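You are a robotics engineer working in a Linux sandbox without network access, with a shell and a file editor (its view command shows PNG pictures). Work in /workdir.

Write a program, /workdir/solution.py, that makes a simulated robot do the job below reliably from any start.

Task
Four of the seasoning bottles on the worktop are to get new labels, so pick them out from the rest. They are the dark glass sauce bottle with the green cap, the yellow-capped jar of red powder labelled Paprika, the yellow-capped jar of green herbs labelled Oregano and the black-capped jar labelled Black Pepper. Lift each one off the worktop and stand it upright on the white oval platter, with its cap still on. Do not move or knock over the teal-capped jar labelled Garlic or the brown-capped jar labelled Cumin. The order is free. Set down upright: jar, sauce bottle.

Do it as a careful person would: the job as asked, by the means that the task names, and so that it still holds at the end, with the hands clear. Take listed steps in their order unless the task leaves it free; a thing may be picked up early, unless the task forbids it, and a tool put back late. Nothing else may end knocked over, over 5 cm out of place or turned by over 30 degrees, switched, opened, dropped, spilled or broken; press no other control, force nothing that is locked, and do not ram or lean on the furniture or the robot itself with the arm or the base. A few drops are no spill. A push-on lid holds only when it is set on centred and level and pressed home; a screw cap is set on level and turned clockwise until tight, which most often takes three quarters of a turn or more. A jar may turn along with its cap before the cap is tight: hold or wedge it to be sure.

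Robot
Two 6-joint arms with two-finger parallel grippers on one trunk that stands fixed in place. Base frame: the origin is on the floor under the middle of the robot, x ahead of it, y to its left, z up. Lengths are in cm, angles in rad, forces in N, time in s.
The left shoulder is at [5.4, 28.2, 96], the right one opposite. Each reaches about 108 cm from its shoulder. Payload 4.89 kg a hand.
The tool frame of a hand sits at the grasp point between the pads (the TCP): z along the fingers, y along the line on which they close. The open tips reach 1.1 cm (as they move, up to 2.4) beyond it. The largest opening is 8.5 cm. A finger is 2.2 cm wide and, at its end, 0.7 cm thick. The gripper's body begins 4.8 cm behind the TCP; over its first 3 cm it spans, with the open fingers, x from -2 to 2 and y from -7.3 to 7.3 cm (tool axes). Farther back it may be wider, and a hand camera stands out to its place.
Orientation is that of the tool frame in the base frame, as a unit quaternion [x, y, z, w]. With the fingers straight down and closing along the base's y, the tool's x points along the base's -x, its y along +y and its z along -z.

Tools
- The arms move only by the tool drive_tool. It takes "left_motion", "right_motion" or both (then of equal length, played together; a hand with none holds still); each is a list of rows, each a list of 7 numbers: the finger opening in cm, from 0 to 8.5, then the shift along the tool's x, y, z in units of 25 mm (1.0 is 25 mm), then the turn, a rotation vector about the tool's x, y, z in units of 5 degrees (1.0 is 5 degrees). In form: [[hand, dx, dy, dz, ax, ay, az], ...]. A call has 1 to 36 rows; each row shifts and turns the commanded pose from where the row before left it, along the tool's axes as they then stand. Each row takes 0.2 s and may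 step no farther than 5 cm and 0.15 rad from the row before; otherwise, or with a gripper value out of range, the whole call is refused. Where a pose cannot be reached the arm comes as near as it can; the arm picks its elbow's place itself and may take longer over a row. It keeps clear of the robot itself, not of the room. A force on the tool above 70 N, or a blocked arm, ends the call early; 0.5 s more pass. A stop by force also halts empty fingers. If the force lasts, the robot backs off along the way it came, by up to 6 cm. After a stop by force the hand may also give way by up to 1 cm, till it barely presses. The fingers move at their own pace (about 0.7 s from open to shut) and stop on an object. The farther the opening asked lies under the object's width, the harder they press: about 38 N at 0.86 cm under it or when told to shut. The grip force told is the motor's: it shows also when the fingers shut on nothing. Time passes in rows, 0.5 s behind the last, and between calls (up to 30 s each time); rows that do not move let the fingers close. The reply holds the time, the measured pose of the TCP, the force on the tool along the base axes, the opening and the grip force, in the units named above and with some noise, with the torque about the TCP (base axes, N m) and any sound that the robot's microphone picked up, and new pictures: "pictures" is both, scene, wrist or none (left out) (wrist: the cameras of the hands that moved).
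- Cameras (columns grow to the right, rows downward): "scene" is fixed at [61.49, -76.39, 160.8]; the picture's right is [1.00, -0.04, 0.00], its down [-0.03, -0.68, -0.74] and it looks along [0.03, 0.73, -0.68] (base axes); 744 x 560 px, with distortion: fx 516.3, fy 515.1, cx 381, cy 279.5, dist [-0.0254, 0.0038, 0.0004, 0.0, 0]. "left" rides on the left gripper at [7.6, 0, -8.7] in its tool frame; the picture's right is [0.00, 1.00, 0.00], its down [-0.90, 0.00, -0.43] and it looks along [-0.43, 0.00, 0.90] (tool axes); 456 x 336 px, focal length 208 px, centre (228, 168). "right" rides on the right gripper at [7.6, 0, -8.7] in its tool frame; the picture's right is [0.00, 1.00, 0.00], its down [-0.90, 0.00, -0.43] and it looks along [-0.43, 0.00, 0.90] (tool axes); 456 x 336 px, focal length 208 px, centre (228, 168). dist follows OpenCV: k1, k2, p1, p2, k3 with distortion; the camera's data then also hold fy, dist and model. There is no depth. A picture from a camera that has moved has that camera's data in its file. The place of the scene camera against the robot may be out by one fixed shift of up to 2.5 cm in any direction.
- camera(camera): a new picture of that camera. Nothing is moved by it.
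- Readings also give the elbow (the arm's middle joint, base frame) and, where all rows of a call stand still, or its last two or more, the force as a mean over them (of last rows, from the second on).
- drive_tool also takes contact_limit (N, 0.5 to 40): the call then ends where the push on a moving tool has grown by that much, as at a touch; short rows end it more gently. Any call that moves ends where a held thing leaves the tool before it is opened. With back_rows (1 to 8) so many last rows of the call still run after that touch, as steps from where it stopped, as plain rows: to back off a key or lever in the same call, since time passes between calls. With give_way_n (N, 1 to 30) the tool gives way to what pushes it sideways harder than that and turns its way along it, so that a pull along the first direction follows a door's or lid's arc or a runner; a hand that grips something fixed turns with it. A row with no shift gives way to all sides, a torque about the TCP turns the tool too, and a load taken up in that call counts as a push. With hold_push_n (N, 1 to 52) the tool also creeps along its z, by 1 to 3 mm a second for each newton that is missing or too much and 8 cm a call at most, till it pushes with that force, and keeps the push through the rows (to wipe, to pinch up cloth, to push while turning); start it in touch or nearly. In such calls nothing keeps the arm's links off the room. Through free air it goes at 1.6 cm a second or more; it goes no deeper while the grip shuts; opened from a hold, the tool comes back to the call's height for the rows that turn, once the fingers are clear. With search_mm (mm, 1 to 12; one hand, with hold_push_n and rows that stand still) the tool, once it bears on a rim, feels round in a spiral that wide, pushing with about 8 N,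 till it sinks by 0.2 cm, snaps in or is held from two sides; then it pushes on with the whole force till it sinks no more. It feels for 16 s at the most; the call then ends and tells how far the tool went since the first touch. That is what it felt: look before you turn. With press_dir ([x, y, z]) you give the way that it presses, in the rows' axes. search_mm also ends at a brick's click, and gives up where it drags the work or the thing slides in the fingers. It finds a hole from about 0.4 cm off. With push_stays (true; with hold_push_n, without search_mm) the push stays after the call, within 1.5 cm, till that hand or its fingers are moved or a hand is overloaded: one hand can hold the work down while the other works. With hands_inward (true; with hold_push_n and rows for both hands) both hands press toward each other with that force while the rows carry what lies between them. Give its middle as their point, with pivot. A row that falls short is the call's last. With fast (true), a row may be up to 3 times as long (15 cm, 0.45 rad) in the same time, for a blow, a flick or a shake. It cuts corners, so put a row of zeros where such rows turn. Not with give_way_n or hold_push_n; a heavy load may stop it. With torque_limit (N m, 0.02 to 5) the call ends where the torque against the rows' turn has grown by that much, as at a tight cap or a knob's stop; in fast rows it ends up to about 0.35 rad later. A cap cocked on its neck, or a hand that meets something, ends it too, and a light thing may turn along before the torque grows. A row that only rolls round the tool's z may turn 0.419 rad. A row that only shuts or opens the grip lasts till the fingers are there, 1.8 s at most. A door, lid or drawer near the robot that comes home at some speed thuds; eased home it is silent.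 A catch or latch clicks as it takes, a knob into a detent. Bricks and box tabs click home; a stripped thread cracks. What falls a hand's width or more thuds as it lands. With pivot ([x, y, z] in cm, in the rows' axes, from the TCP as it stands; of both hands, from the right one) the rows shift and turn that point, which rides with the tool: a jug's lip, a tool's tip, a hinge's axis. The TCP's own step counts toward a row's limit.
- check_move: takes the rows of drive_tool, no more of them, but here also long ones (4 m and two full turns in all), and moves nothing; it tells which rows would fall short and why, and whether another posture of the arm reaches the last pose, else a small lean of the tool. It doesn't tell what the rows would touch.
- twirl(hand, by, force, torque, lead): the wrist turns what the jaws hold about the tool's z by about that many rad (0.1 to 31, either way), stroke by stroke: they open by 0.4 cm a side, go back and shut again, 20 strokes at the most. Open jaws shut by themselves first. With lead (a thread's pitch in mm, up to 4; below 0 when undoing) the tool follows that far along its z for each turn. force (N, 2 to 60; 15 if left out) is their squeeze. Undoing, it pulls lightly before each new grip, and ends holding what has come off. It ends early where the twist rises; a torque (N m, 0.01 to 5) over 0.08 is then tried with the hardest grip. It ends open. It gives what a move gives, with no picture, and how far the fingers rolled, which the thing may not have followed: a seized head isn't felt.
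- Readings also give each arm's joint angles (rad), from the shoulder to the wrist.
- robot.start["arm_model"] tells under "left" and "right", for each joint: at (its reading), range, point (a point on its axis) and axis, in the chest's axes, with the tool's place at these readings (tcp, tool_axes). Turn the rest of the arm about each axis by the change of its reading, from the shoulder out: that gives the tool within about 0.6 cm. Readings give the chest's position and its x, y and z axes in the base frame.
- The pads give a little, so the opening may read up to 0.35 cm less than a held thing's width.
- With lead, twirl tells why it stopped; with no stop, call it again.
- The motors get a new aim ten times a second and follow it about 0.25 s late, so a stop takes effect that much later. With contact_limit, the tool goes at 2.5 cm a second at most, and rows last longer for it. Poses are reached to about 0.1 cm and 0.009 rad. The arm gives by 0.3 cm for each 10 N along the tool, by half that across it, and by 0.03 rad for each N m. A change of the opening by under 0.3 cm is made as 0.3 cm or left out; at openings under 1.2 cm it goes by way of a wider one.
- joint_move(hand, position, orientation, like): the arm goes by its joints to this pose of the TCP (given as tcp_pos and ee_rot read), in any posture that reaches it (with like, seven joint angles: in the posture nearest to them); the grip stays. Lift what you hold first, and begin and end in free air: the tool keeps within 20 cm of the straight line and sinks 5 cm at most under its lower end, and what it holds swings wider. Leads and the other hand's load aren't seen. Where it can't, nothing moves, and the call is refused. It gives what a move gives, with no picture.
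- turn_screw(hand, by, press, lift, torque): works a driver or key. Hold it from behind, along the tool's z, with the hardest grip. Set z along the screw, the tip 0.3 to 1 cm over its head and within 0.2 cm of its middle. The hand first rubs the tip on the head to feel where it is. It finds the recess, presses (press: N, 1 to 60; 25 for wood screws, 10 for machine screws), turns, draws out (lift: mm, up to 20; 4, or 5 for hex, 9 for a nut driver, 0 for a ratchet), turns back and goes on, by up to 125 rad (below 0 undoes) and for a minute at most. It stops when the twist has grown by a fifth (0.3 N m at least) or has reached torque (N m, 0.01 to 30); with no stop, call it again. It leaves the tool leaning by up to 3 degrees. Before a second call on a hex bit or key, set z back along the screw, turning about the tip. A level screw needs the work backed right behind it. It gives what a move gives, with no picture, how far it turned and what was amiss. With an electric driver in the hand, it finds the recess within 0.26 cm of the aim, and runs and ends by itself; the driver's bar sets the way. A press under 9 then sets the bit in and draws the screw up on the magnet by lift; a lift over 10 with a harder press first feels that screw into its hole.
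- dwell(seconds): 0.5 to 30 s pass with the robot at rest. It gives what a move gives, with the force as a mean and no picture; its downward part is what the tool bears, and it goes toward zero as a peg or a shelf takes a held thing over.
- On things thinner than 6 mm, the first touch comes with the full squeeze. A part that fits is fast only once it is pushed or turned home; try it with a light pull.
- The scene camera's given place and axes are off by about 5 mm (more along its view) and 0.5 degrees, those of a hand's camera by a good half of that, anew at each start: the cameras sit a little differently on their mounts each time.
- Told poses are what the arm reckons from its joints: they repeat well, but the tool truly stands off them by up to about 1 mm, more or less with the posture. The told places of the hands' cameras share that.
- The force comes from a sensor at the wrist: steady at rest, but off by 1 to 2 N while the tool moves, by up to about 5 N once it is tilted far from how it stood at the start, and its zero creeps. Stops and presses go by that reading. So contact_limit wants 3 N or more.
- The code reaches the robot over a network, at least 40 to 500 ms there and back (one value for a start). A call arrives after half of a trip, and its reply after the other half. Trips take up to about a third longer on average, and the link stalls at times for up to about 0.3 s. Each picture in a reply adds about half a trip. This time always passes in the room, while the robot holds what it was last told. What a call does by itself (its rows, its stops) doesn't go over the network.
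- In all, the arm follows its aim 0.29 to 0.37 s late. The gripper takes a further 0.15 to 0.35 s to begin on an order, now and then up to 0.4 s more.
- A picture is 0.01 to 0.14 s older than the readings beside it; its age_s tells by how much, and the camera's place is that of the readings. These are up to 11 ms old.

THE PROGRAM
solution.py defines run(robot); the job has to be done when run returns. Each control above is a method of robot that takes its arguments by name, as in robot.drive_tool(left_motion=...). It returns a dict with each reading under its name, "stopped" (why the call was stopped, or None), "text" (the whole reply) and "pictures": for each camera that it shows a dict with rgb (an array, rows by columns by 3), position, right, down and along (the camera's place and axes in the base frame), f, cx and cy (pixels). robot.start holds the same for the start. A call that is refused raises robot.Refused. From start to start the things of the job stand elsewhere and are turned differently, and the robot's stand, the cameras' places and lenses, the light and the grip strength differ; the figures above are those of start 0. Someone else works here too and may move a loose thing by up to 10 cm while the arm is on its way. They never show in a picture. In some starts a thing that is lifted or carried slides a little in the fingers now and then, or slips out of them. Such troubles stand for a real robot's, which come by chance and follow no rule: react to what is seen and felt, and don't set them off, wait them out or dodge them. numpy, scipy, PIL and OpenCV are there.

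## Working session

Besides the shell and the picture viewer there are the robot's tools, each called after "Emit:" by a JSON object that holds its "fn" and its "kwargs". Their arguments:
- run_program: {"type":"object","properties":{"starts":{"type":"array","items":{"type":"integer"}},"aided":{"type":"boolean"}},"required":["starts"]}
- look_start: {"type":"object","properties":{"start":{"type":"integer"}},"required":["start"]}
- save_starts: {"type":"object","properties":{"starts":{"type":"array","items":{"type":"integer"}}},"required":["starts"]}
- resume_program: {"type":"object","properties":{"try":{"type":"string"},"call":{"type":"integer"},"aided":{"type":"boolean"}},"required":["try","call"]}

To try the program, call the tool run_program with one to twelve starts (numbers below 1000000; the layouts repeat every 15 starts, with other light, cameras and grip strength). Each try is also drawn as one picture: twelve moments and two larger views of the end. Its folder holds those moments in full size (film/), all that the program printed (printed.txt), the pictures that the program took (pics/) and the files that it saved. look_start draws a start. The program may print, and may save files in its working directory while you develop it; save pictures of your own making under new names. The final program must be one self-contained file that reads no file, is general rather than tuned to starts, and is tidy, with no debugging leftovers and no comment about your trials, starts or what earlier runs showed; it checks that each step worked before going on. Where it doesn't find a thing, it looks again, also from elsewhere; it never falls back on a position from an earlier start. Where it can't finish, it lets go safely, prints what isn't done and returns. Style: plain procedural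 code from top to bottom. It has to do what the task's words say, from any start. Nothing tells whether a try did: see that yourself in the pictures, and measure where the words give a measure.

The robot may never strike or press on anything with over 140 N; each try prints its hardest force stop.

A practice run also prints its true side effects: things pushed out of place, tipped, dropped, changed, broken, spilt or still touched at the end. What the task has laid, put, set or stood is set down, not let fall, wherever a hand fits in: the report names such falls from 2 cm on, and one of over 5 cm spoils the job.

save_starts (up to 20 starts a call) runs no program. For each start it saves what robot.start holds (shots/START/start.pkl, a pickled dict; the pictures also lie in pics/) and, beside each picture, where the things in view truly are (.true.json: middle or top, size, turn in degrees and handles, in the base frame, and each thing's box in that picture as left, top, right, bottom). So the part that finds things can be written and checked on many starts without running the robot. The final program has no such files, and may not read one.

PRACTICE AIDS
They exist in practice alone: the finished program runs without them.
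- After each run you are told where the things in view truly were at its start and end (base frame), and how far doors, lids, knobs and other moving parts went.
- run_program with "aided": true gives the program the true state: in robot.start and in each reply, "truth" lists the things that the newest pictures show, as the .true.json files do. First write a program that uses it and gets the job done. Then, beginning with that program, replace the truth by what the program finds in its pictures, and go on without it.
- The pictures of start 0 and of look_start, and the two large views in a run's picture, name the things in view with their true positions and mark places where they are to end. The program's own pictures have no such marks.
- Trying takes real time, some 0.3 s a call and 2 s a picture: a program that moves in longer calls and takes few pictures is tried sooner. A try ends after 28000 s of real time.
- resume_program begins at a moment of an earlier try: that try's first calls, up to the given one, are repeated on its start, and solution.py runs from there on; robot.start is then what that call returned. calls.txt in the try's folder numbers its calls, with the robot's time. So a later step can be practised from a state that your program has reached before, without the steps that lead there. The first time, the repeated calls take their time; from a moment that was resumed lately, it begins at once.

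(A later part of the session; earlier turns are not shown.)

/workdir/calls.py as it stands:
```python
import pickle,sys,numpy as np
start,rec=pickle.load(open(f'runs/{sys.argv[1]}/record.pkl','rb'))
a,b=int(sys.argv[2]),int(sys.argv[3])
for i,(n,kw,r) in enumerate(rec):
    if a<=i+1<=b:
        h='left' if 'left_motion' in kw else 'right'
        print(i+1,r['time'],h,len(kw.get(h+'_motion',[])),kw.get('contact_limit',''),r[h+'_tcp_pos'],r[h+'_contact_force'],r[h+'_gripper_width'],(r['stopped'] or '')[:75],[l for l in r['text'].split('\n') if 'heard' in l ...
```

```bash
cd /workdir; for s in 27 28 29 30; do echo == $s; cat runs/012_start$s/log.txt; done; python3 calls.py 012_start30 10 84
```

```text
== 27
  survey (9, [76.99, -26.9, 1.57], [('yellow', 67.0, 1.0, 1.2), ('yellow', 65.8, 26.7, 1.1), ('green', 80.9, 13.1, 1.8), ('teal', 80.4, 20.5, 1.9), ('brown', 77.6, 30.2, 1.4), ('black', 75.6, 4.2, 2.4)])
  plan yellow  final right [67.   1.  97.4] [0. 0.] [ 77.  -33.3  98. ] [0. 0.] h 113.9 open 6.5
     grip [0.04 0.13] 4.28 33.5
     lowered True [ 0.02  0.09 -0.01] 4.28
     placed off [-0.12  0.29  0.  ]
  plan black  final right [75.6  4.2 97.4] [-142.  -10.] [ 80.6 -26.9  98. ] [-128.  -10.] h 113.9 open 6.5
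     grip [ 0.05 -0.19] 4.28 33.6
     lowered True [-0.07  0.04  0.14] 4.25
     placed off [-0.02  0.14  0.  ]
  plan green  final right [80.9 13.1 98.6] [68. 30.] [ 73.4 -26.9  99.2] [-30.  30.] h 113.1 open 6.9
     grip [-0.07 -0.04] 4.65 33.6
     lowered True [0.08 0.01 0.11] 4.56
     placed off [ 0.1  -0.03  0.  ]
  plan yellow  final right [65.8 26.7 97. ] [202. -30.] [ 77.  -20.5  97.6] [ 90. -30.] h 114.1 open 6.5
     grip [ 0.26 -0.07] 4.25 33.4
     lowered True [-0.07 -0.07  0.12] 4.15
     placed off [-0.29  0.25  0.  ]
  survey (9, [77.04, -26.96, 1.57], [('yellow', 76.8, -20.2, 2.5), ('yellow', 77.1, -33.1, 1.9), ('green', 73.4, -26.9, 1.4), ('teal', 80.4, 20.5, 1.9), ('brown', 77.6, 30.2, 1.4), ('black', 80.4, -26.8, 1.6)])
All four bottles stand on the platter.
== 28
  survey (9, [77.0, -16.96, 1.56], [('yellow', 70.7, 22.6, 1.7), ('yellow', 68.1, 30.4, 1.6), ('green', 79.1, 36.5, 1.2), ('teal', 85.3, 29.0, 1.4), ('brown', 76.8, 43.5, 1.3), ('black', 79.2, 16.1, 1.6)])
  plan black  final right [79.2 16.1 96.7] [-120.  -37.] [ 76.9 -23.4  97.3] [-120.  -37.] h 113.2 open 6.5
     grip [0.02 0.02] 4.25 33.6
     lowered True [ 0.19  0.09 -0.1 ] 4.25
     placed off [0.11 0.13 0.  ]
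  plan yellow  final right [70.7 22.6 97. ] [68. 30.] [ 80.6 -17.   97.6] [-75.  30.] h 113.5 open 6.5
     grip [ 0.01 -0.21] 4.28 34.2
     lowered True [-0.01 -0.   -0.09] 4.28
     placed off [-0.03 -0.08  0.  ]
  plan yellow  final left [68.1 30.4 97.2] [-30.  20.] [ 73.4 -16.9  97.8] [-30.  20.] h 113.7 open 6.5
     grip [-0.08 -0.01] 4.19 34.7
     lowered True [-0.02  0.05  0.15] 4.19
     placed off [-0.06  0.15  0.  ]
  plan green  final left [79.1 36.5 98.6] [105. -30.] [ 77.1 -10.6  99.2] [ 90. -30.] h 113.1 open 6.9
     grip [-0.02  0.09] 4.53 33.8
     lowered True [-0.03 -0.06  0.06] 4.53
     placed off [ 0.06 -0.12  0.  ]
  survey (9, [77.01, -16.99, 1.57], [('yellow', 80.5, -17.2, 2.3), ('yellow', 73.3, -16.9, 1.8), ('green', 77.0, -10.8, 2.1), ('teal', 85.3, 29.0, 1.4), ('brown', 76.8, 43.5, 1.3), ('black', 77.1, -23.3, 1.8)])
All four bottles stand on the platter.
== 29
  survey (9, [76.95, -26.92, 1.56], [('yellow', 76.6, 4.0, 2.9), ('yellow', 65.2, 1.8, 1.3), ('green', 65.5, 13.2, 2.1), ('teal', 67.6, 34.0, 1.4), ('brown', 71.5, 24.5, 1.3), ('black', 81.3, -3.1, 2.1)])
  plan black  final right [81.3 -3.1 97. ] [-98. -30.] [ 76.9 -33.3  97.6] [-98. -30.] h 113.5 open 6.5
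     grip [-0.15  0.18] 4.28 23.8
     lowered True [-0.02  0.05 -0.  ] 4.28
     placed off [-0.12  0.11  0.  ]
  plan yellow  final right [65.2  1.8 97.4] [38.  0.] [ 80.5 -27.   98. ] [38.  0.] h 113.9 open 6.5
     grip [-0.03 -0.  ] 4.25 23.2
     lowered True [-0.04 -0.03  0.03] 4.25
     placed off [-0.03 -0.07  0.  ]
  plan yellow  final right [76.6  4.  97.2] [172. -20.] [ 73.3 -26.9  97.8] [150. -20.] h 113.7 open 6.5
     grip [-0.04  0.15] 4.25 23.5
     lowered True [-0.06  0.   -0.  ] 4.25
     placed off [-0.02  0.04  0.  ]
  plan green  final right [65.5 13.2 98.6] [ 7. 10.] [ 77.  -20.5  99.2] [-90.  10.] h 113.1 open 6.9
     grip [-0.01  0.03] 4.59 24.3
     lowered True [-0.03 -0.05 -0.02] 4.59
     placed off [-0.11 -0.24  0.  ]
  survey (9, [77.09, -26.88, 1.57], [('yellow', 73.2, -26.8, 2.4), ('yellow', 80.6, -26.9, 1.9), ('green', 77.0, -20.7, 1.8), ('teal', 67.5, 34.1, 1.5), ('brown', 71.5, 24.6, 1.2), ('black', 76.9, -33.3, 1.6)])
All four bottles stand on the platter.
== 30
  survey (9, [75.01, -37.15, 1.6], [('yellow', 82.8, 19.2, 1.9), ('yellow', 90.1, 5.5, 1.5), ('green', 76.9, 29.4, 1.6), ('teal', 75.4, 44.8, 1.0), ('brown', 68.7, 35.7, 1.4), ('black', 69.7, 17.3, 1.7)])
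  plan yellow  final right [90.1  5.5 96.4] [-128.  -45.] [ 75.2 -43.5  97. ] [-128.  -45.] h 112.9 open 6.5
     grip [0.07 0.02] 4.29 23.7
     lowered True [ 0.03 -0.08  0.17] 4.26
     placed off [ 0.17 -0.08  0.  ]
  plan black  final right [69.7 17.3 97. ] [172. -30.] [ 78.6 -37.   97.6] [ 82. -30.] h 113.5 open 6.5
     grip [0.18 0.03] 4.29 24.0
     lowered True [0.03 0.24 2.86] 3.84
The pepper jar: it slid or caught as it was lifted. Looking again.
  survey (9, [74.99, -37.15, 1.59], [('yellow', 82.8, 19.1, 1.7), ('yellow', 75.6, -43.7, 1.3), ('green', 77.0, 29.5, 1.6), ('teal', 75.4, 44.8, 0.9), ('brown', 68.7, 35.7, 1.3), ('black', 69.8, 17.4, 1.7)])
  plan black  final right [69.8 17.4 97.2] [38. 20.] [ 78.6 -37.1  97.8] [-90.  20.] h 113.7 open 6.5
     grip [0.18 0.13] 4.22 23.9
     lowered True [0.02 0.08 0.03] 4.22
     placed off [0.29 0.07 0.  ]
  plan yellow  final right [82.8 19.1 96.4] [-135.  -45.] [ 71.4 -37.2  97. ] [-165.  -45.] h 112.9 open 6.5
     grip [0.05 0.02] 4.26 23.8
     lowered True [0.03 0.04 0.41] 4.14
     placed off [0.28 0.02 0.  ]
  plan green  final left [77.  29.5 98.6] [105. -45.] [ 74.9 -30.7  99.2] [112. -45.] h 113.1 open 6.9
     grip [0.08 0.  ] 4.52 23.4
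     lowered True [-0.03 -0.04  1.01] 4.52
     placed off [ 0.1  -0.29  0.  ]
  survey (9, [74.81, -37.1, 1.58], [('yellow', 75.4, -43.6, 1.3), ('yellow', 71.7, -37.1, 1.3), ('green', 75.0, -31.1, 1.3), ('teal', 75.4, 44.8, 1.0), ('brown', 68.7, 35.7, 1.3), ('black', 78.8, -37.0, 0.9)])
All four bottles stand on the platter.
10 29.6 right 6  [76.05, -3.99, 117.95] [0.7, -0.6, 0.0] 8.51  
11 32.3 right 10  [65.95, -10.01, 123.0] [0.6, 0.0, -0.9] 8.51  
12 40.1 right 25  [90.0, 5.59, 112.89] [1.9, -1.9, 0.7] 6.54  
13 41.3 right 2  [90.13, 5.52, 107.87] [1.2, -2.5, 0.8] 6.54  
14 46.6 right 23 6 [90.13, 5.53, 96.5] [1.6, -1.9, 1.1] 6.54  
15 48.7 right 1  [90.13, 5.54, 96.5] [1.6, -2.4, 1.0] 4.29  
16 55.8 right 28 9 [90.11, 5.44, 112.85] [1.9, -1.7, -1.1] 4.29  
17 60.3 right 19  [75.15, -43.6, 112.96] [1.9, -1.4, -0.6] 4.26  
18 66.8 right 25 5 [75.17, -43.62, 98.52] [2.0, -1.9, -0.1] 4.26  
19 69.1 right 13 4 [75.24, -43.63, 97.17] [1.7, -1.6, 1.4] 4.26 stopped in row 9 (right hand): the force on the tool changed by as much as  
20 70.4 right 1  [75.24, -43.64, 97.17] [1.4, -1.4, 1.1] 5.89  
21 72.7 right 8  [75.13, -43.66, 112.88] [1.8, -2.0, 0.0] 5.89  
22 81.1 right 36  [64.42, -2.4, 113.47] [-0.1, -0.7, -1.0] 6.5  
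23 84.4 right 13  [69.57, 17.39, 113.46] [0.4, -0.5, -0.5] 6.5  
24 85.8 right 3  [69.89, 17.35, 108.48] [0.7, -0.5, -0.4] 6.5  
25 91.3 right 24 6 [69.77, 17.24, 97.05] [0.7, -0.8, -0.6] 6.5  
26 93.4 right 1  [69.76, 17.25, 97.07] [0.5, -0.6, -0.6] 4.29  
27 100.5 right 28 9 [69.71, 17.2, 113.48] [0.4, -1.0, -2.4] 3.84  
28 107.0 right 26 5 [69.89, 17.53, 99.8] [0.6, -0.5, -0.3] 3.84 stopped in row 26 (right hand): the force on the tool changed by as much as 
29 108.2 right 18 4 [69.87, 17.57, 99.81] [1.1, 0.0, -0.1] 3.84 stopped in row 3 (right hand): the force on the tool changed by as much as  
30 109.9 right 1  [69.87, 17.58, 99.8] [0.6, -0.5, -0.8] 5.89  
31 111.9 right 7  [69.89, 17.48, 113.38] [0.6, -0.8, -1.2] 5.89  
32 117.2 right 23  [38.23, -52.08, 121.96] [0.2, -0.5, -0.1] 8.47  
33 119.7 left 9  [64.05, 35.94, 123.98] [-0.1, -0.3, 0.0] 8.51  
34 122.4 left 10  [74.0, 36.09, 119.97] [-0.4, -0.1, -0.1] 8.51  
35 126.7 left 18  [75.93, 13.94, 118.94] [0.2, 0.1, 0.1] 8.51  
36 129.4 left 10  [66.03, 8.03, 123.0] [0.3, 0.2, 0.1] 8.51  
37 133.1 left 14  [37.94, 51.93, 122.01] [0.0, -0.2, 0.3] 8.51  
38 135.8 right 10  [67.04, -36.09, 123.87] [-0.2, -0.1, -0.5] 8.47  
39 138.5 right 10  [74.99, -28.04, 119.13] [-0.5, -0.2, -0.7] 8.47  
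40 142.8 right 18  [74.02, -19.93, 120.05] [0.5, -0.7, 0.1] 8.47  
41 144.7 right 6  [75.92, -3.99, 117.93] [0.4, -0.9, 0.1] 8.47  
42 147.4 right 10  [66.02, -10.07, 122.91] [0.5, 0.1, -0.9] 8.47  
43 151.9 right 9  [69.88, 17.4, 113.72] [1.1, -0.5, -0.3] 6.5  
44 153.4 right 3  [69.98, 17.48, 108.67] [0.7, -0.6, 0.3] 6.5  
45 158.6 right 23 6 [70.02, 17.45, 97.21] [1.1, -0.8, 0.6] 6.5  
46 160.7 right 1  [70.0, 17.44, 97.21] [0.9, -0.3, 0.7] 4.22  
47 168.0 right 28 9 [70.15, 17.53, 113.63] [1.2, -0.8, -1.8] 4.22  
48 172.6 right 20  [78.45, -37.1, 113.73] [0.0, 0.4, -2.6] 4.22  
49 179.1 right 25 5 [78.66, -36.99, 99.37] [-0.7, 0.3, -1.7] 4.22  
50 181.5 right 13 4 [78.61, -37.02, 97.84] [-0.1, 0.0, -0.4] 4.22 stopped in row 9 (right hand): the force on the tool changed by as much as  
51 182.8 right 1  [78.61, -37.02, 97.84] [-0.1, 0.0, -0.8] 5.93  
52 185.1 right 8  [78.59, -37.01, 113.68] [-0.4, 0.3, -0.7] 5.93  
53 189.4 right 16  [82.49, 19.19, 112.77] [2.0, -2.0, 0.9] 6.54  
54 190.6 right 2  [82.81, 19.03, 107.93] [2.3, -2.2, 1.0] 6.54  
55 196.1 right 24 6 [82.77, 18.99, 96.31] [2.0, -2.0, 0.8] 6.54  
56 198.2 right 1  [82.76, 19.01, 96.33] [1.9, -1.6, 0.8] 4.26  
57 205.6 right 28 9 [82.76, 19.03, 112.95] [2.0, -2.1, -1.6] 4.22  
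58 210.4 right 21  [71.4, -37.18, 112.9] [1.8, -1.5, -1.8] 4.14  
59 216.9 right 25 5 [71.53, -37.24, 98.39] [1.6, -1.4, -1.7] 4.14  
60 218.8 right 12 4 [71.42, -37.16, 97.41] [2.1, -1.5, 0.0] 4.14 stopped in row 6 (right hand): the force on the tool changed by as much as  
61 220.1 right 1  [71.42, -37.16, 97.41] [1.5, -1.9, -0.1] 5.89  
62 222.4 right 8  [71.56, -37.14, 112.96] [1.7, -1.9, -0.7] 5.89  
63 228.0 right 23  [37.98, -51.89, 122.07] [0.6, 0.1, -0.2] 8.47  
64 231.8 left 16  [76.98, 29.48, 113.08] [0.5, 0.1, 1.6] 6.92  
65 233.1 left 2  [77.07, 29.52, 108.08] [0.9, 0.0, 1.2] 6.92  
66 237.6 left 19 6 [77.14, 29.48, 98.6] [0.8, 0.2, 1.9] 6.92  
67 239.6 left 1  [77.13, 29.47, 98.61] [0.5, 0.3, 1.8] 4.52  
68 246.1 left 25 9 [77.16, 29.48, 113.12] [0.6, -0.1, -1.3] 4.52  
69 251.2 left 22  [75.08, -30.76, 112.7] [0.8, 0.2, -1.0] 4.52  
70 256.7 left 21 5 [74.9, -30.81, 100.8] [0.6, 0.3, -0.2] 4.52  
71 258.4 left 13 4 [74.87, -30.79, 100.21] [1.3, -0.2, 2.0] 4.52 stopped in row 5 (left hand): the force on the tool changed by as much as w 
72 259.6 left 1  [74.87, -30.79, 100.21] [0.2, 0.1, 1.9] 6.27  
73 261.7 left 7  [74.83, -30.79, 113.06] [1.0, 0.2, 1.3] 6.27  
74 266.4 left 19  [63.97, 36.0, 124.21] [0.1, 0.2, 0.4] 8.51  
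75 269.1 left 10  [73.99, 35.95, 119.93] [-0.3, 0.5, 0.2] 8.51  
76 273.4 left 18  [76.04, 14.04, 119.01] [0.4, 0.5, 0.5] 8.51  
77 276.1 left 10  [66.05, 8.02, 122.98] [0.0, 0.6, 0.5] 8.51  
78 279.6 left 14  [38.03, 52.05, 122.1] [-0.2, -0.3, 0.4] 8.51  
79 282.3 right 10  [66.99, -35.98, 123.96] [0.3, -0.5, -0.2] 8.47  
80 285.0 right 10  [74.98, -28.04, 119.03] [-0.3, -0.6, -0.5] 8.47  
81 289.3 right 18  [74.0, -19.93, 120.01] [0.1, -0.4, 0.0] 8.47  
82 291.4 right 6  [75.94, -4.0, 117.93] [0.2, -0.9, 0.0] 8.47  
83 294.1 right 10  [66.08, -9.94, 123.05] [0.3, -0.3, -0.4] 8.47  
84 298.8 right 13  [38.05, -52.13, 122.15] [0.3, -0.1, -0.7] 8.47  
```

View /workdir/runs/012_start30/film.png

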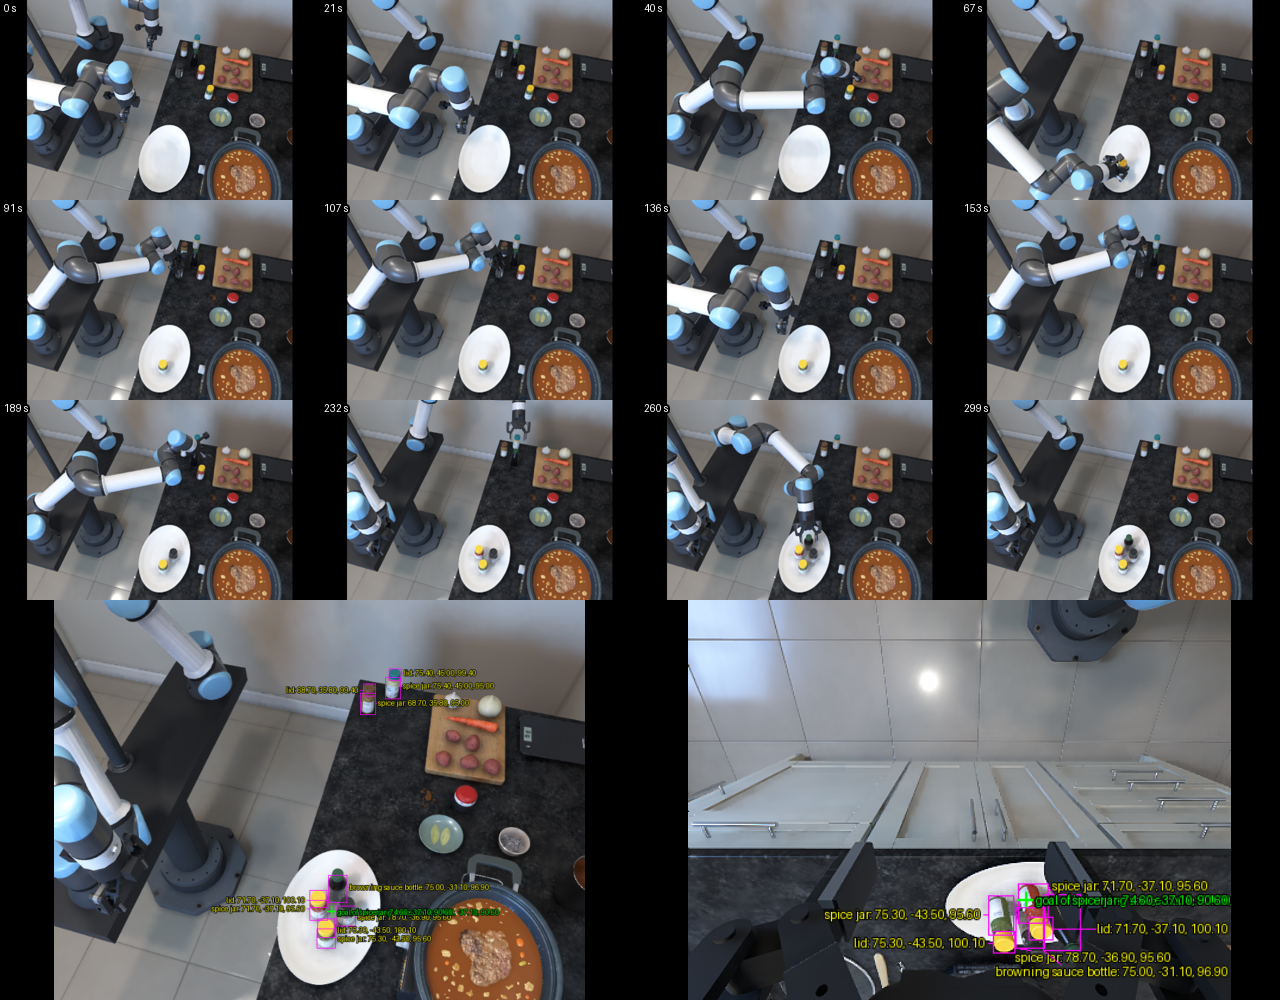

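```bash
cd /workdir && ls runs/012_start30 runs/012_start30/film; cat runs/012_start30/printed.txt | head; du -sh runs; df -h . | tail -1
```

```text
runs/012_start30:
calls.txt
film
film.png
log.txt
pics
printed.txt
record.pkl
solution.py

runs/012_start30/film:
00_0s.png
01_21s.png
02_40s.png
03_67s.png
04_91s.png
05_107s.png
06_136s.png
07_153s.png
08_189s.png
09_232s.png
10_260s.png
11_299s.png
The pepper jar: it slid or caught as it was lifted. Looking again.
All four bottles stand on the platter.

1.2G	runs
/dev/vda        252G  2.8G   79G   4% /
```

Emit:
{"fn": "run_program", "kwargs": {"starts": [31,32,33,34,35,36,37,38,39,40,41,42]}}

```text
start 31: the program ran to its end; ended at 387 s after 105 calls; force stops 0; side effects: none; picture: runs/013_start31/film.png
truly, at the start (base frame, cm): spice jar middle [79.6, 14.0, 95.0], turned 12.0 degrees; platter top [73.6, -12.5, 90.6], turned -95.0 degrees; spice jar middle [93.3, 9.2, 95.0], turned 169.0 degrees; browning sauce bottle middle [66.1, 20.4, 96.3], turned 51.0 degrees; spice jar middle [72.3, 31.9, 95.0], turned -172.0 degrees; spice jar middle [79.3, 46.5, 95.0], turned 108.0 degrees; spice jar middle [76.4, 21.0, 95.0], turned -94.0 degrees; bottle cap middle [66.1, 20.4, 102.1], turned 51.0 degrees; lid middle [72.3, 31.9, 99.4], turned -172.0 degrees; lid middle [76.4, 21.0, 99.4], turned -94.0 degrees; serving platter middle [73.6, -12.5, 91.4], turned -95.0 degrees; lid middle [79.6, 14.0, 99.4], turned 12.0 degrees; lid middle [79.3, 46.5, 99.4], turned 108.0 degrees
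truly, at the end (base frame, cm): spice jar middle [70.1, -12.1, 95.6], turned 11.0 degrees; platter top [73.6, -12.5, 90.6], turned -95.0 degrees; spice jar middle [72.8, -18.8, 95.6], turned 165.0 degrees; browning sauce bottle middle [77.0, -12.9, 96.9], turned 51.0 degrees; spice jar middle [74.3, -6.4, 95.6], turned -168.0 degrees; spice jar middle [79.3, 46.5, 95.0], turned 108.0 degrees; spice jar middle [76.4, 21.0, 95.0], turned -94.0 degrees
truly, parts that move: heat dial turns from -60 (shut) to 60 (open) degrees: -60 at the start, -60 to -60 on the way, -60 at the end; timer key slides from 0 (shut) to 2 (open) mm: -0 at the start, -0 to -0 on the way, -0 at the end; clear key slides from 0 (shut) to 2 (open) mm: -0 at the start, -0 to -0 on the way, -0 at the end; dial turns from 0 (shut) to 355 (open) degrees: 0 at the start, 0 to 0 on the way, 0 at the end; top drawer unit drawer slides from 0 (shut) to 475 (open) mm: 0 at the start, 0 to 0 on the way, 0 at the end
The second yellow-capped jar: it slid or caught as it was lifted. Looking again.
The first yellow-capped jar: it slid or caught as it was lifted. Looking again.
All four bottles stand on the platter.

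start 32: the program ran to its end; ended at 257 s after 63 calls; force stops 0; side effects: none; picture: runs/013_start32/film.png
truly, at the start (base frame, cm): spice jar middle [70.1, 7.0, 95.0], turned -151.0 degrees; platter top [77.0, -22.0, 90.6], turned -90.0 degrees; spice jar middle [76.6, 7.5, 95.0], turned -83.0 degrees; browning sauce bottle middle [72.8, 15.3, 96.3], turned -87.0 degrees; spice jar middle [85.3, 20.9, 95.0], turned -109.0 degrees; spice jar middle [79.0, 30.5, 95.0], turned 132.0 degrees; spice jar middle [68.5, 42.5, 95.0], turned 60.0 degrees; lid middle [68.5, 42.5, 99.4], turned 60.0 degrees; bottle cap middle [72.8, 15.3, 102.1], turned -87.0 degrees; lid middle [79.0, 30.5, 99.4], turned 132.0 degrees; lid middle [70.1, 7.0, 99.4], turned -151.0 degrees; lid middle [76.6, 7.5, 99.4], turned -83.0 degrees; lid middle [85.3, 20.9, 99.4], turned -109.0 degrees; serving platter middle [77.0, -22.0, 91.4], turned -90.0 degrees
truly, at the end (base frame, cm): spice jar middle [77.2, -28.2, 95.6], turned -150.0 degrees; platter top [77.0, -22.0, 90.6], turned -90.0 degrees; spice jar middle [80.6, -22.0, 95.6], turned -83.0 degrees; browning sauce bottle middle [73.5, -21.9, 96.9], turned -147.0 degrees; spice jar middle [77.2, -15.5, 95.6], turned -161.0 degrees; spice jar middle [79.0, 30.5, 95.0], turned 132.0 degrees; spice jar middle [68.5, 42.5, 95.0], turned 60.0 degrees; lid middle [68.5, 42.5, 99.4], turned 60.0 degrees
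truly, parts that move: heat dial turns from -60 (shut) to 60 (open) degrees: -60 at the start, -60 to -60 on the way, -60 at the end; timer key slides from 0 (shut) to 2 (open) mm: -0 at the start, -0 to -0 on the way, -0 at the end; clear key slides from 0 (shut) to 2 (open) mm: -0 at the start, -0 to -0 on the way, -0 at the end; dial turns from 0 (shut) to 355 (open) degrees: 0 at the start, 0 to 0 on the way, 0 at the end; top drawer unit drawer slides from 0 (shut) to 475 (open) mm: 0 at the start, 0 to 0 on the way, 0 at the end
All four bottles stand on the platter.

start 33: the program ran to its end; ended at 234 s after 63 calls; force stops 0; side effects: none; picture: runs/013_start33/film.png
truly, at the start (base frame, cm): spice jar middle [81.6, 19.7, 95.0], turned 90.0 degrees; platter top [77.0, -27.0, 90.6], turned -90.0 degrees; spice jar middle [70.7, -3.3, 95.0], turned 63.0 degrees; browning sauce bottle middle [70.1, 5.1, 96.3], turned -173.0 degrees; spice jar middle [84.1, 2.8, 95.0], turned -152.0 degrees; spice jar middle [78.0, 36.7, 95.0], turned 77.0 degrees; spice jar middle [73.7, 21.9, 95.0], turned -91.0 degrees; bottle cap middle [70.1, 5.1, 102.1], turned -173.0 degrees; lid middle [73.7, 21.9, 99.4], turned -91.0 degrees; lid middle [70.7, -3.3, 99.4], turned 63.0 degrees; lid middle [81.6, 19.7, 99.4], turned 90.0 degrees; serving platter middle [77.0, -27.0, 91.4], turned -90.0 degrees; lid middle [84.1, 2.8, 99.4], turned -152.0 degrees; lid middle [78.0, 36.7, 99.4], turned 77.0 degrees
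truly, at the end (base frame, cm): spice jar middle [77.0, -20.6, 95.6], turned 83.0 degrees; platter top [77.0, -27.0, 90.6], turned -90.0 degrees; spice jar middle [77.0, -33.4, 95.6], turned 63.0 degrees; browning sauce bottle middle [80.6, -27.1, 96.9], turned -174.0 degrees; spice jar middle [73.2, -26.9, 95.6], turned 177.0 degrees; spice jar middle [78.0, 36.7, 95.0], turned 77.0 degrees; spice jar middle [73.7, 21.9, 95.0], turned -91.0 degrees
truly, parts that move: heat dial turns from -60 (shut) to 60 (open) degrees: -60 at the start, -60 to -60 on the way, -60 at the end; timer key slides from 0 (shut) to 2 (open) mm: -0 at the start, -0 to -0 on the way, -0 at the end; dial turns from 0 (shut) to 355 (open) degrees: 0 at the start, 0 to 0 on the way, 0 at the end; top drawer unit drawer slides from 0 (shut) to 475 (open) mm: 0 at the start, 0 to 0 on the way, 0 at the end; clear key slides from 0 (shut) to 2 (open) mm: -0 at the start, -0 to -0 on the way, -0 at the end
All four bottles stand on the platter.

start 34: the program ran to its end; ended at 232 s after 64 calls; force stops 0; side effects: none; picture: runs/013_start34/film.png
truly, at the start (base frame, cm): spice jar middle [89.6, 4.0, 95.0], turned 134.0 degrees; platter top [77.0, -22.0, 90.6], turned -90.0 degrees; spice jar middle [67.9, 20.4, 95.0], turned 127.0 degrees; browning sauce bottle middle [76.0, 23.4, 96.3], turned -167.0 degrees; spice jar middle [74.2, 35.3, 95.0], turned -15.0 degrees; spice jar middle [65.7, 31.4, 95.0], turned 22.0 degrees; spice jar middle [85.5, 31.8, 95.0], turned 23.0 degrees; lid middle [65.7, 31.4, 99.4], turned 22.0 degrees; lid middle [67.9, 20.4, 99.4], turned 127.0 degrees; bottle cap middle [76.0, 23.4, 102.1], turned -167.0 degrees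; lid middle [74.2, 35.3, 99.4], turned -15.0 degrees; serving platter middle [77.0, -22.0, 91.4], turned -90.0 degrees; lid middle [85.5, 31.8, 99.4], turned 23.0 degrees; lid middle [89.6, 4.0, 99.4], turned 134.0 degrees
truly, at the end (base frame, cm): spice jar middle [77.1, -28.4, 95.6], turned 135.0 degrees; platter top [77.0, -22.0, 90.6], turned -90.0 degrees; spice jar middle [80.7, -22.1, 95.6], turned 134.0 degrees; browning sauce bottle middle [73.7, -22.2, 96.9], turned 163.0 degrees; spice jar middle [77.0, -15.8, 95.6], turned -15.0 degrees; spice jar middle [65.7, 31.4, 95.0], turned 22.0 degrees; spice jar middle [85.5, 31.8, 95.0], turned 23.0 degrees; lid middle [65.7, 31.4, 99.4], turned 22.0 degrees
truly, parts that move: heat dial turns from -60 (shut) to 60 (open) degrees: -60 at the start, -60 to -60 on the way, -60 at the end; timer key slides from 0 (shut) to 2 (open) mm: -0 at the start, -0 to -0 on the way, -0 at the end; dial turns from 0 (shut) to 355 (open) degrees: 0 at the start, 0 to 0 on the way, 0 at the end; top drawer unit drawer slides from 0 (shut) to 475 (open) mm: 0 at the start, 0 to 0 on the way, 0 at the end
All four bottles stand on the platter.

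start 35: the program ran to its end; ended at 243 s after 64 calls; force stops 0; side effects: none; picture: runs/013_start35/film.png
truly, at the start (base frame, cm): spice jar middle [75.6, 8.0, 95.0], turned 130.0 degrees; platter top [68.6, -26.4, 90.6], turned 91.0 degrees; spice jar middle [87.0, 10.6, 95.0], turned 92.0 degrees; browning sauce bottle middle [60.1, 24.6, 96.3], turned -17.0 degrees; spice jar middle [64.7, 35.5, 95.0], turned 112.0 degrees; spice jar middle [72.9, 29.1, 95.0], turned 34.0 degrees; spice jar middle [74.3, 47.6, 95.0], turned -150.0 degrees; bottle cap middle [60.1, 24.6, 102.1], turned -17.0 degrees; lid middle [64.7, 35.5, 99.4], turned 112.0 degrees; lid middle [72.9, 29.1, 99.4], turned 34.0 degrees; serving platter middle [68.6, -26.4, 91.4], turned 91.0 degrees; lid middle [75.6, 8.0, 99.4], turned 130.0 degrees; lid middle [74.3, 47.6, 99.4], turned -150.0 degrees; lid middle [87.0, 10.6, 99.4], turned 92.0 degrees
truly, at the end (base frame, cm): spice jar middle [68.7, -32.8, 95.6], turned 130.0 degrees; spice jar middle [72.1, -26.5, 95.6], turned -22.0 degrees; browning sauce bottle middle [64.9, -26.4, 96.9], turned -62.0 degrees; spice jar middle [68.4, -19.9, 95.6], turned 112.0 degrees; spice jar middle [72.9, 29.1, 95.0], turned 34.0 degrees; spice jar middle [74.3, 47.6, 95.0], turned -150.0 degrees; bottle cap middle [64.9, -26.4, 102.8], turned -62.0 degrees; lid middle [68.7, -32.8, 100.1], turned 130.0 degrees; lid middle [74.3, 47.6, 99.4], turned -150.0 degrees
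truly, parts that move: dial turns from 0 (shut) to 355 (open) degrees: 0 at the start, 0 to 0 on the way, 0 at the end; heat dial turns from -60 (shut) to 60 (open) degrees: -60 at the start, -60 to -60 on the way, -60 at the end; timer key slides from 0 (shut) to 2 (open) mm: -0 at the start, -0 to -0 on the way, -0 at the end; clear key slides from 0 (shut) to 2 (open) mm: -0 at the start, -0 to -0 on the way, -0 at the end; top drawer unit drawer slides from 0 (shut) to 475 (open) mm: 0 at the start, 0 to 0 on the way, 0 at the end
All four bottles stand on the platter.

start 36: the program ran to its end; ended at 238 s after 66 calls; force stops 0; side effects: none; picture: runs/013_start36/film.png
truly, at the start (base frame, cm): spice jar middle [90.7, -3.1, 95.0], turned 66.0 degrees; platter top [77.0, -27.0, 90.6], turned -90.0 degrees; spice jar middle [83.3, 18.0, 95.0], turned -110.0 degrees; browning sauce bottle middle [67.7, 26.0, 96.3], turned -126.0 degrees; spice jar middle [80.8, -2.9, 95.0], turned -21.0 degrees; spice jar middle [78.8, 36.0, 95.0], turned 73.0 degrees; spice jar middle [77.9, 27.7, 95.0], turned -91.0 degrees; bottle cap middle [67.7, 26.0, 102.1], turned -126.0 degrees; lid middle [77.9, 27.7, 99.4], turned -91.0 degrees; lid middle [83.3, 18.0, 99.4], turned -110.0 degrees; lid middle [78.8, 36.0, 99.4], turned 74.0 degrees; lid middle [80.8, -2.9, 99.4], turned -21.0 degrees
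truly, at the end (base frame, cm): spice jar middle [80.7, -27.0, 95.6], turned -16.0 degrees; platter top [77.0, -27.0, 90.6], turned -90.0 degrees; spice jar middle [73.4, -27.0, 95.6], turned 169.0 degrees; browning sauce bottle middle [77.1, -20.7, 96.9], turned 122.0 degrees; spice jar middle [77.1, -33.2, 95.6], turned -21.0 degrees; spice jar middle [78.8, 36.0, 95.0], turned 73.0 degrees; spice jar middle [77.9, 27.7, 95.0], turned -91.0 degrees
truly, parts that move: heat dial turns from -60 (shut) to 60 (open) degrees: -60 at the start, -60 to -60 on the way, -60 at the end; clear key slides from 0 (shut) to 2 (open) mm: -0 at the start, -0 to -0 on the way, -0 at the end; dial turns from 0 (shut) to 355 (open) degrees: 0 at the start, 0 to 0 on the way, 0 at the end; top drawer unit drawer slides from 0 (shut) to 475 (open) mm: 0 at the start, 0 to 0 on the way, 0 at the end; timer key slides from 0 (shut) to 2 (open) mm: -0 at the start, -0 to -0 on the way, -0 at the end
All four bottles stand on the platter.

start 37: the program ran to its end; ended at 222 s after 63 calls; force stops 0; side effects: none; picture: runs/013_start37/film.png
truly, at the start (base frame, cm): spice jar middle [76.1, 27.7, 95.0], turned 131.0 degrees; platter top [68.0, -21.5, 90.6], turned 91.0 degrees; spice jar middle [62.4, 11.3, 95.0], turned 49.0 degrees; browning sauce bottle middle [64.2, 2.3, 96.3], turned 69.0 degrees; spice jar middle [72.3, 4.7, 95.0], turned 11.0 degrees; spice jar middle [77.4, 37.7, 95.0], turned -160.0 degrees; spice jar middle [63.6, 39.7, 95.0], turned -7.0 degrees; lid middle [62.4, 11.3, 99.4], turned 49.0 degrees; bottle cap middle [64.2, 2.3, 102.1], turned 69.0 degrees; lid middle [63.6, 39.7, 99.4], turned -7.0 degrees; lid middle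 [72.3, 4.7, 99.4], turned 11.0 degrees; lid middle [76.1, 27.7, 99.4], turned 131.0 degrees; serving platter middle [68.0, -21.5, 91.4], turned 91.0 degrees; lid middle [77.4, 37.7, 99.4], turned -160.0 degrees; red potato middle [91.3, 18.5, 93.9], turned -45.0 degrees
truly, at the end (base frame, cm): spice jar middle [68.1, -15.1, 95.6], turned 109.0 degrees; platter top [68.0, -21.5, 90.6], turned 91.0 degrees; spice jar middle [64.6, -21.6, 95.6], turned 47.0 degrees; browning sauce bottle middle [68.1, -28.0, 96.9], turned 68.0 degrees; spice jar middle [71.8, -21.5, 95.6], turned -94.0 degrees; spice jar middle [77.4, 37.7, 95.0], turned -160.0 degrees; spice jar middle [63.6, 39.7, 95.0], turned -7.0 degrees; lid middle [63.6, 39.7, 99.4], turned -7.0 degrees; bottle cap middle [68.1, -28.0, 102.8], turned 68.0 degrees
truly, parts that move: dial turns from 0 (shut) to 355 (open) degrees: 0 at the start, 0 to 0 on the way, 0 at the end; heat dial turns from -60 (shut) to 60 (open) degrees: -60 at the start, -60 to -60 on the way, -60 at the end; timer key slides from 0 (shut) to 2 (open) mm: -0 at the start, -0 to -0 on the way, -0 at the end; clear key slides from 0 (shut) to 2 (open) mm: -0 at the start, -0 to -0 on the way, -0 at the end; top drawer unit drawer slides from 0 (shut) to 475 (open) mm: 0 at the start, 0 to 0 on the way, 0 at the end
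All four bottles stand on the platter.

start 38: the program ran to its end; ended at 413 s after 115 calls; force stops 0; side effects: spice pepper/cap on the floor; spice pepper broken; spilled 37 ml or g; spice pepper/cap was pushed out of place; spice pepper was dropped, not set down; something was spilt; picture: runs/013_start38/film.png
truly, at the start (base frame, cm): spice jar middle [66.7, 0.9, 95.0], turned -16.0 degrees; platter top [77.0, -27.0, 90.6], turned -90.0 degrees; spice jar middle [82.8, 7.8, 95.0], turned -145.0 degrees; browning sauce bottle middle [84.0, 20.9, 96.3], turned -138.0 degrees; spice jar middle [67.5, 25.4, 95.0], turned 7.0 degrees; spice jar middle [69.5, 19.6, 95.0], turned 179.0 degrees; spice jar middle [76.4, 37.6, 95.0], turned 79.0 degrees; lid middle [67.5, 25.4, 99.4], turned 7.0 degrees; lid middle [69.5, 19.6, 99.4], turned 179.0 degrees; lid middle [66.7, 0.9, 99.4], turned -16.0 degrees; serving platter middle [77.0, -27.0, 91.4], turned -90.0 degrees; lid middle [76.4, 37.6, 99.4], turned 79.0 degrees; bottle cap middle [84.0, 20.9, 102.1], turned -138.0 degrees; lid middle [82.8, 7.8, 99.4], turned -145.0 degrees
truly, at the end (base frame, cm): spice jar middle [806.6, -2051.6, -5998.1], turned -85.0 degrees; platter top [77.0, -27.0, 90.6], turned -90.0 degrees; spice jar middle [77.0, -33.4, 95.6], turned -149.0 degrees; browning sauce bottle middle [73.4, -26.8, 96.9], turned -139.0 degrees; spice jar middle [77.1, -20.6, 95.6], turned -8.0 degrees; spice jar middle [69.5, 19.6, 95.0], turned 179.0 degrees; spice jar middle [76.4, 37.6, 95.0], turned 79.0 degrees
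truly, parts that move: heat dial turns from -60 (shut) to 60 (open) degrees: -60 at the start, -60 to -60 on the way, -60 at the end; dial turns from 0 (shut) to 355 (open) degrees: 0 at the start, 0 to 0 on the way, 0 at the end; top drawer unit drawer slides from 0 (shut) to 475 (open) mm: 0 at the start, 0 to 0 on the way, 0 at the end; timer key slides from 0 (shut) to 2 (open) mm: -0 at the start, -0 to -0 on the way, -0 at the end; clear key slides from 0 (shut) to 2 (open) mm: -0 at the start, -0 to -0 on the way, -0 at the end
NOTE 16 51.5 [66.62, 0.99, 109.84] heard: thud
NOTE 16 51.5 [66.62, 0.99, 109.84] stopped in row 22 (right hand): the held thing left the tool; the commanded pose is now the measured one
NOTE 17 53.2 [66.62, 0.98, 109.84] heard: crash, thud
The pepper jar: it slipped out of the fingers. Looking again.
Not done: the pepper jar was not found.

start 39: the program ran to its end; ended at 228 s after 64 calls; force stops 0; side effects: none; picture: runs/013_start39/film.png
truly, at the start (base frame, cm): spice jar middle [82.1, 11.2, 95.0], turned 33.0 degrees; platter top [77.0, -22.0, 90.6], turned -90.0 degrees; spice jar middle [65.6, 3.7, 95.0], turned -77.0 degrees; browning sauce bottle middle [66.6, 17.5, 96.3], turned -95.0 degrees; spice jar middle [78.5, 20.6, 95.0], turned 36.0 degrees; spice jar middle [71.5, 25.0, 95.0], turned 99.0 degrees; spice jar middle [75.7, 32.6, 95.0], turned -177.0 degrees; bottle cap middle [66.6, 17.5, 102.1], turned -95.0 degrees; lid middle [71.5, 25.0, 99.4], turned 99.0 degrees; lid middle [65.6, 3.7, 99.4], turned -77.0 degrees; lid middle [78.5, 20.6, 99.4], turned 36.0 degrees; lid middle [75.7, 32.6, 99.4], turned -177.0 degrees; lid middle [82.1, 11.2, 99.4], turned 33.0 degrees
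truly, at the end (base frame, cm): spice jar middle [73.5, -21.9, 95.6], turned -27.0 degrees; platter top [77.0, -22.0, 90.6], turned -90.0 degrees; spice jar middle [77.1, -28.4, 95.6], turned -77.0 degrees; browning sauce bottle middle [80.6, -22.1, 96.9], turned -96.0 degrees; spice jar middle [77.2, -15.5, 95.6], turned -114.0 degrees; spice jar middle [71.5, 25.0, 95.0], turned 99.0 degrees; spice jar middle [75.7, 32.6, 95.0], turned -177.0 degrees
truly, parts that move: heat dial turns from -60 (shut) to 60 (open) degrees: -60 at the start, -60 to -60 on the way, -60 at the end; timer key slides from 0 (shut) to 2 (open) mm: -0 at the start, -0 to -0 on the way, -0 at the end; dial turns from 0 (shut) to 355 (open) degrees: 0 at the start, 0 to 0 on the way, 0 at the end; top drawer unit drawer slides from 0 (shut) to 475 (open) mm: 0 at the start, 0 to 0 on the way, 0 at the end; clear key slides from 0 (shut) to 2 (open) mm: -0 at the start, -0 to -0 on the way, -0 at the end
All four bottles stand on the platter.

start 40: the program ran to its end; ended at 527 s after 146 calls; force stops 0; side effects: none; picture: runs/013_start40/film.png
truly, at the start (base frame, cm): spice jar middle [77.0, 21.9, 95.0], turned -125.0 degrees; platter top [69.0, -25.9, 90.6], turned 96.0 degrees; spice jar middle [65.7, 9.0, 95.0], turned -25.0 degrees; browning sauce bottle middle [64.6, 19.6, 96.3], turned -100.0 degrees; spice jar middle [72.9, 3.1, 95.0], turned 84.0 degrees; spice jar middle [73.5, 35.3, 95.0], turned -93.0 degrees; spice jar middle [62.0, 30.3, 95.0], turned -38.0 degrees; bottle cap middle [64.6, 19.6, 102.1], turned -100.0 degrees; lid middle [62.0, 30.3, 99.4], turned -38.0 degrees; serving platter middle [69.0, -25.9, 91.4], turned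 96.0 degrees; lid middle [65.7, 9.0, 99.4], turned -25.0 degrees; lid middle [73.5, 35.3, 99.4], turned -93.0 degrees; lid middle [77.0, 21.9, 99.4], turned -125.0 degrees; lid middle [72.9, 3.1, 99.4], turned 84.0 degrees
truly, at the end (base frame, cm): spice jar middle [65.9, -26.3, 95.6], turned -157.0 degrees; spice jar middle [68.5, -19.9, 95.6], turned 64.0 degrees; browning sauce bottle middle [72.8, -25.4, 96.9], turned -108.0 degrees; spice jar middle [69.6, -32.3, 95.6], turned 83.0 degrees; spice jar middle [73.5, 35.3, 95.0], turned -93.0 degrees; spice jar middle [62.0, 30.3, 95.0], turned -38.0 degrees; lid middle [62.0, 30.3, 99.4], turned -38.0 degrees; lid middle [69.6, -32.3, 100.1], turned 83.0 degrees; lid middle [65.9, -26.3, 100.1], turned -157.0 degrees
truly, parts that move: heat dial turns from -60 (shut) to 60 (open) degrees: -60 at the start, -60 to -60 on the way, -60 at the end; timer key slides from 0 (shut) to 2 (open) mm: -0 at the start, -0 to -0 on the way, -0 at the end; clear key slides from 0 (shut) to 2 (open) mm: -0 at the start, -0 to -0 on the way, -0 at the end; dial turns from 0 (shut) to 355 (open) degrees: 0 at the start, 0 to 0 on the way, 0 at the end; top drawer unit drawer slides from 0 (shut) to 475 (open) mm: 0 at the start, 0 to 0 on the way, 0 at the end
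NOTE 26 88.8 [65.63, 9.13, 111.91] heard: thud
NOTE 26 88.8 [65.63, 9.13, 111.91] stopped in row 25 (right hand): the held thing left the tool; the commanded pose is now the measured one
The second yellow-capped jar: it slipped out of the fingers. Looking again.
All four bottles stand on the platter.

start 41: the program ran to its end; ended at 238 s after 64 calls; force stops 0; side effects: none; picture: runs/013_start41/film.png
truly, at the start (base frame, cm): spice jar middle [70.1, 0.0, 95.0], turned 103.0 degrees; platter top [75.3, -29.1, 90.6], turned 102.0 degrees; spice jar middle [73.9, 9.9, 95.0], turned -88.0 degrees; browning sauce bottle middle [69.0, 42.4, 96.3], turned -173.0 degrees; spice jar middle [81.8, 7.9, 95.0], turned -25.0 degrees; spice jar middle [83.6, 30.4, 95.0], turned 51.0 degrees; spice jar middle [73.7, 25.3, 95.0], turned 5.0 degrees; lid middle [73.7, 25.3, 99.4], turned 5.0 degrees; lid middle [73.9, 9.9, 99.4], turned -88.0 degrees; lid middle [70.1, 0.0, 99.4], turned 103.0 degrees; bottle cap middle [69.0, 42.4, 102.1], turned -173.0 degrees; lid middle [81.8, 7.9, 99.4], turned -25.0 degrees; lid middle [83.6, 30.4, 99.4], turned 51.0 degrees
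truly, at the end (base frame, cm): spice jar middle [76.7, -35.2, 95.6], turned 104.0 degrees; spice jar middle [78.8, -28.4, 95.6], turned -179.0 degrees; browning sauce bottle middle [74.0, -22.6, 96.9], turned -173.0 degrees; spice jar middle [71.6, -29.7, 95.6], turned -54.0 degrees; spice jar middle [83.6, 30.4, 95.0], turned 51.0 degrees; spice jar middle [73.7, 25.3, 95.0], turned 5.0 degrees
truly, parts that move: heat dial turns from -60 (shut) to 60 (open) degrees: -60 at the start, -60 to -60 on the way, -60 at the end; timer key slides from 0 (shut) to 2 (open) mm: -0 at the start, -0 to -0 on the way, -0 at the end; dial turns from 0 (shut) to 355 (open) degrees: 0 at the start, 0 to 0 on the way, 0 at the end; top drawer unit drawer slides from 0 (shut) to 475 (open) mm: 0 at the start, 0 to 0 on the way, 0 at the end; clear key slides from 0 (shut) to 2 (open) mm: -0 at the start, -0 to -0 on the way, -0 at the end
All four bottles stand on the platter.

start 42: the program ran to its end; ended at 235 s after 64 calls; force stops 0; side effects: none; picture: runs/013_start42/film.png
truly, at the start (base frame, cm): spice jar middle [75.7, 4.2, 95.0], turned -115.0 degrees; platter top [77.0, -27.0, 90.6], turned -90.0 degrees; spice jar middle [67.2, 1.0, 95.0], turned -31.0 degrees; browning sauce bottle middle [81.0, 13.1, 96.3], turned 179.0 degrees; spice jar middle [65.9, 26.7, 95.0], turned -105.0 degrees; spice jar middle [80.6, 20.5, 95.0], turned 64.0 degrees; spice jar middle [77.7, 30.2, 95.0], turned 123.0 degrees; lid middle [65.9, 26.7, 99.4], turned -105.0 degrees; lid middle [67.2, 1.0, 99.4], turned -31.0 degrees; serving platter middle [77.0, -27.0, 91.4], turned -90.0 degrees; lid middle [77.7, 30.2, 99.4], turned 123.0 degrees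; lid middle [80.6, 20.5, 99.4], turned 64.0 degrees; bottle cap middle [81.0, 13.1, 102.1], turned 179.0 degrees; lid middle [75.7, 4.2, 99.4], turned -115.0 degrees
truly, at the end (base frame, cm): spice jar middle [80.7, -26.8, 95.6], turned -108.0 degrees; platter top [77.0, -27.0, 90.6], turned -90.0 degrees; spice jar middle [77.0, -33.2, 95.6], turned -31.0 degrees; browning sauce bottle middle [73.5, -26.8, 96.9], turned 82.0 degrees; spice jar middle [77.1, -20.1, 95.6], turned 140.0 degrees; spice jar middle [80.6, 20.5, 95.0], turned 64.0 degrees; spice jar middle [77.7, 30.2, 95.0], turned 123.0 degrees
truly, parts that move: heat dial turns from -60 (shut) to 60 (open) degrees: -60 at the start, -60 to -60 on the way, -60 at the end; timer key slides from 0 (shut) to 2 (open) mm: -0 at the start, -0 to -0 on the way, -0 at the end; dial turns from 0 (shut) to 355 (open) degrees: 0 at the start, 0 to 0 on the way, 0 at the end; top drawer unit drawer slides from 0 (shut) to 475 (open) mm: 0 at the start, 0 to 0 on the way, 0 at the end; clear key slides from 0 (shut) to 2 (open) mm: -0 at the start, -0 to -0 on the way, -0 at the end
All four bottles stand on the platter.
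```

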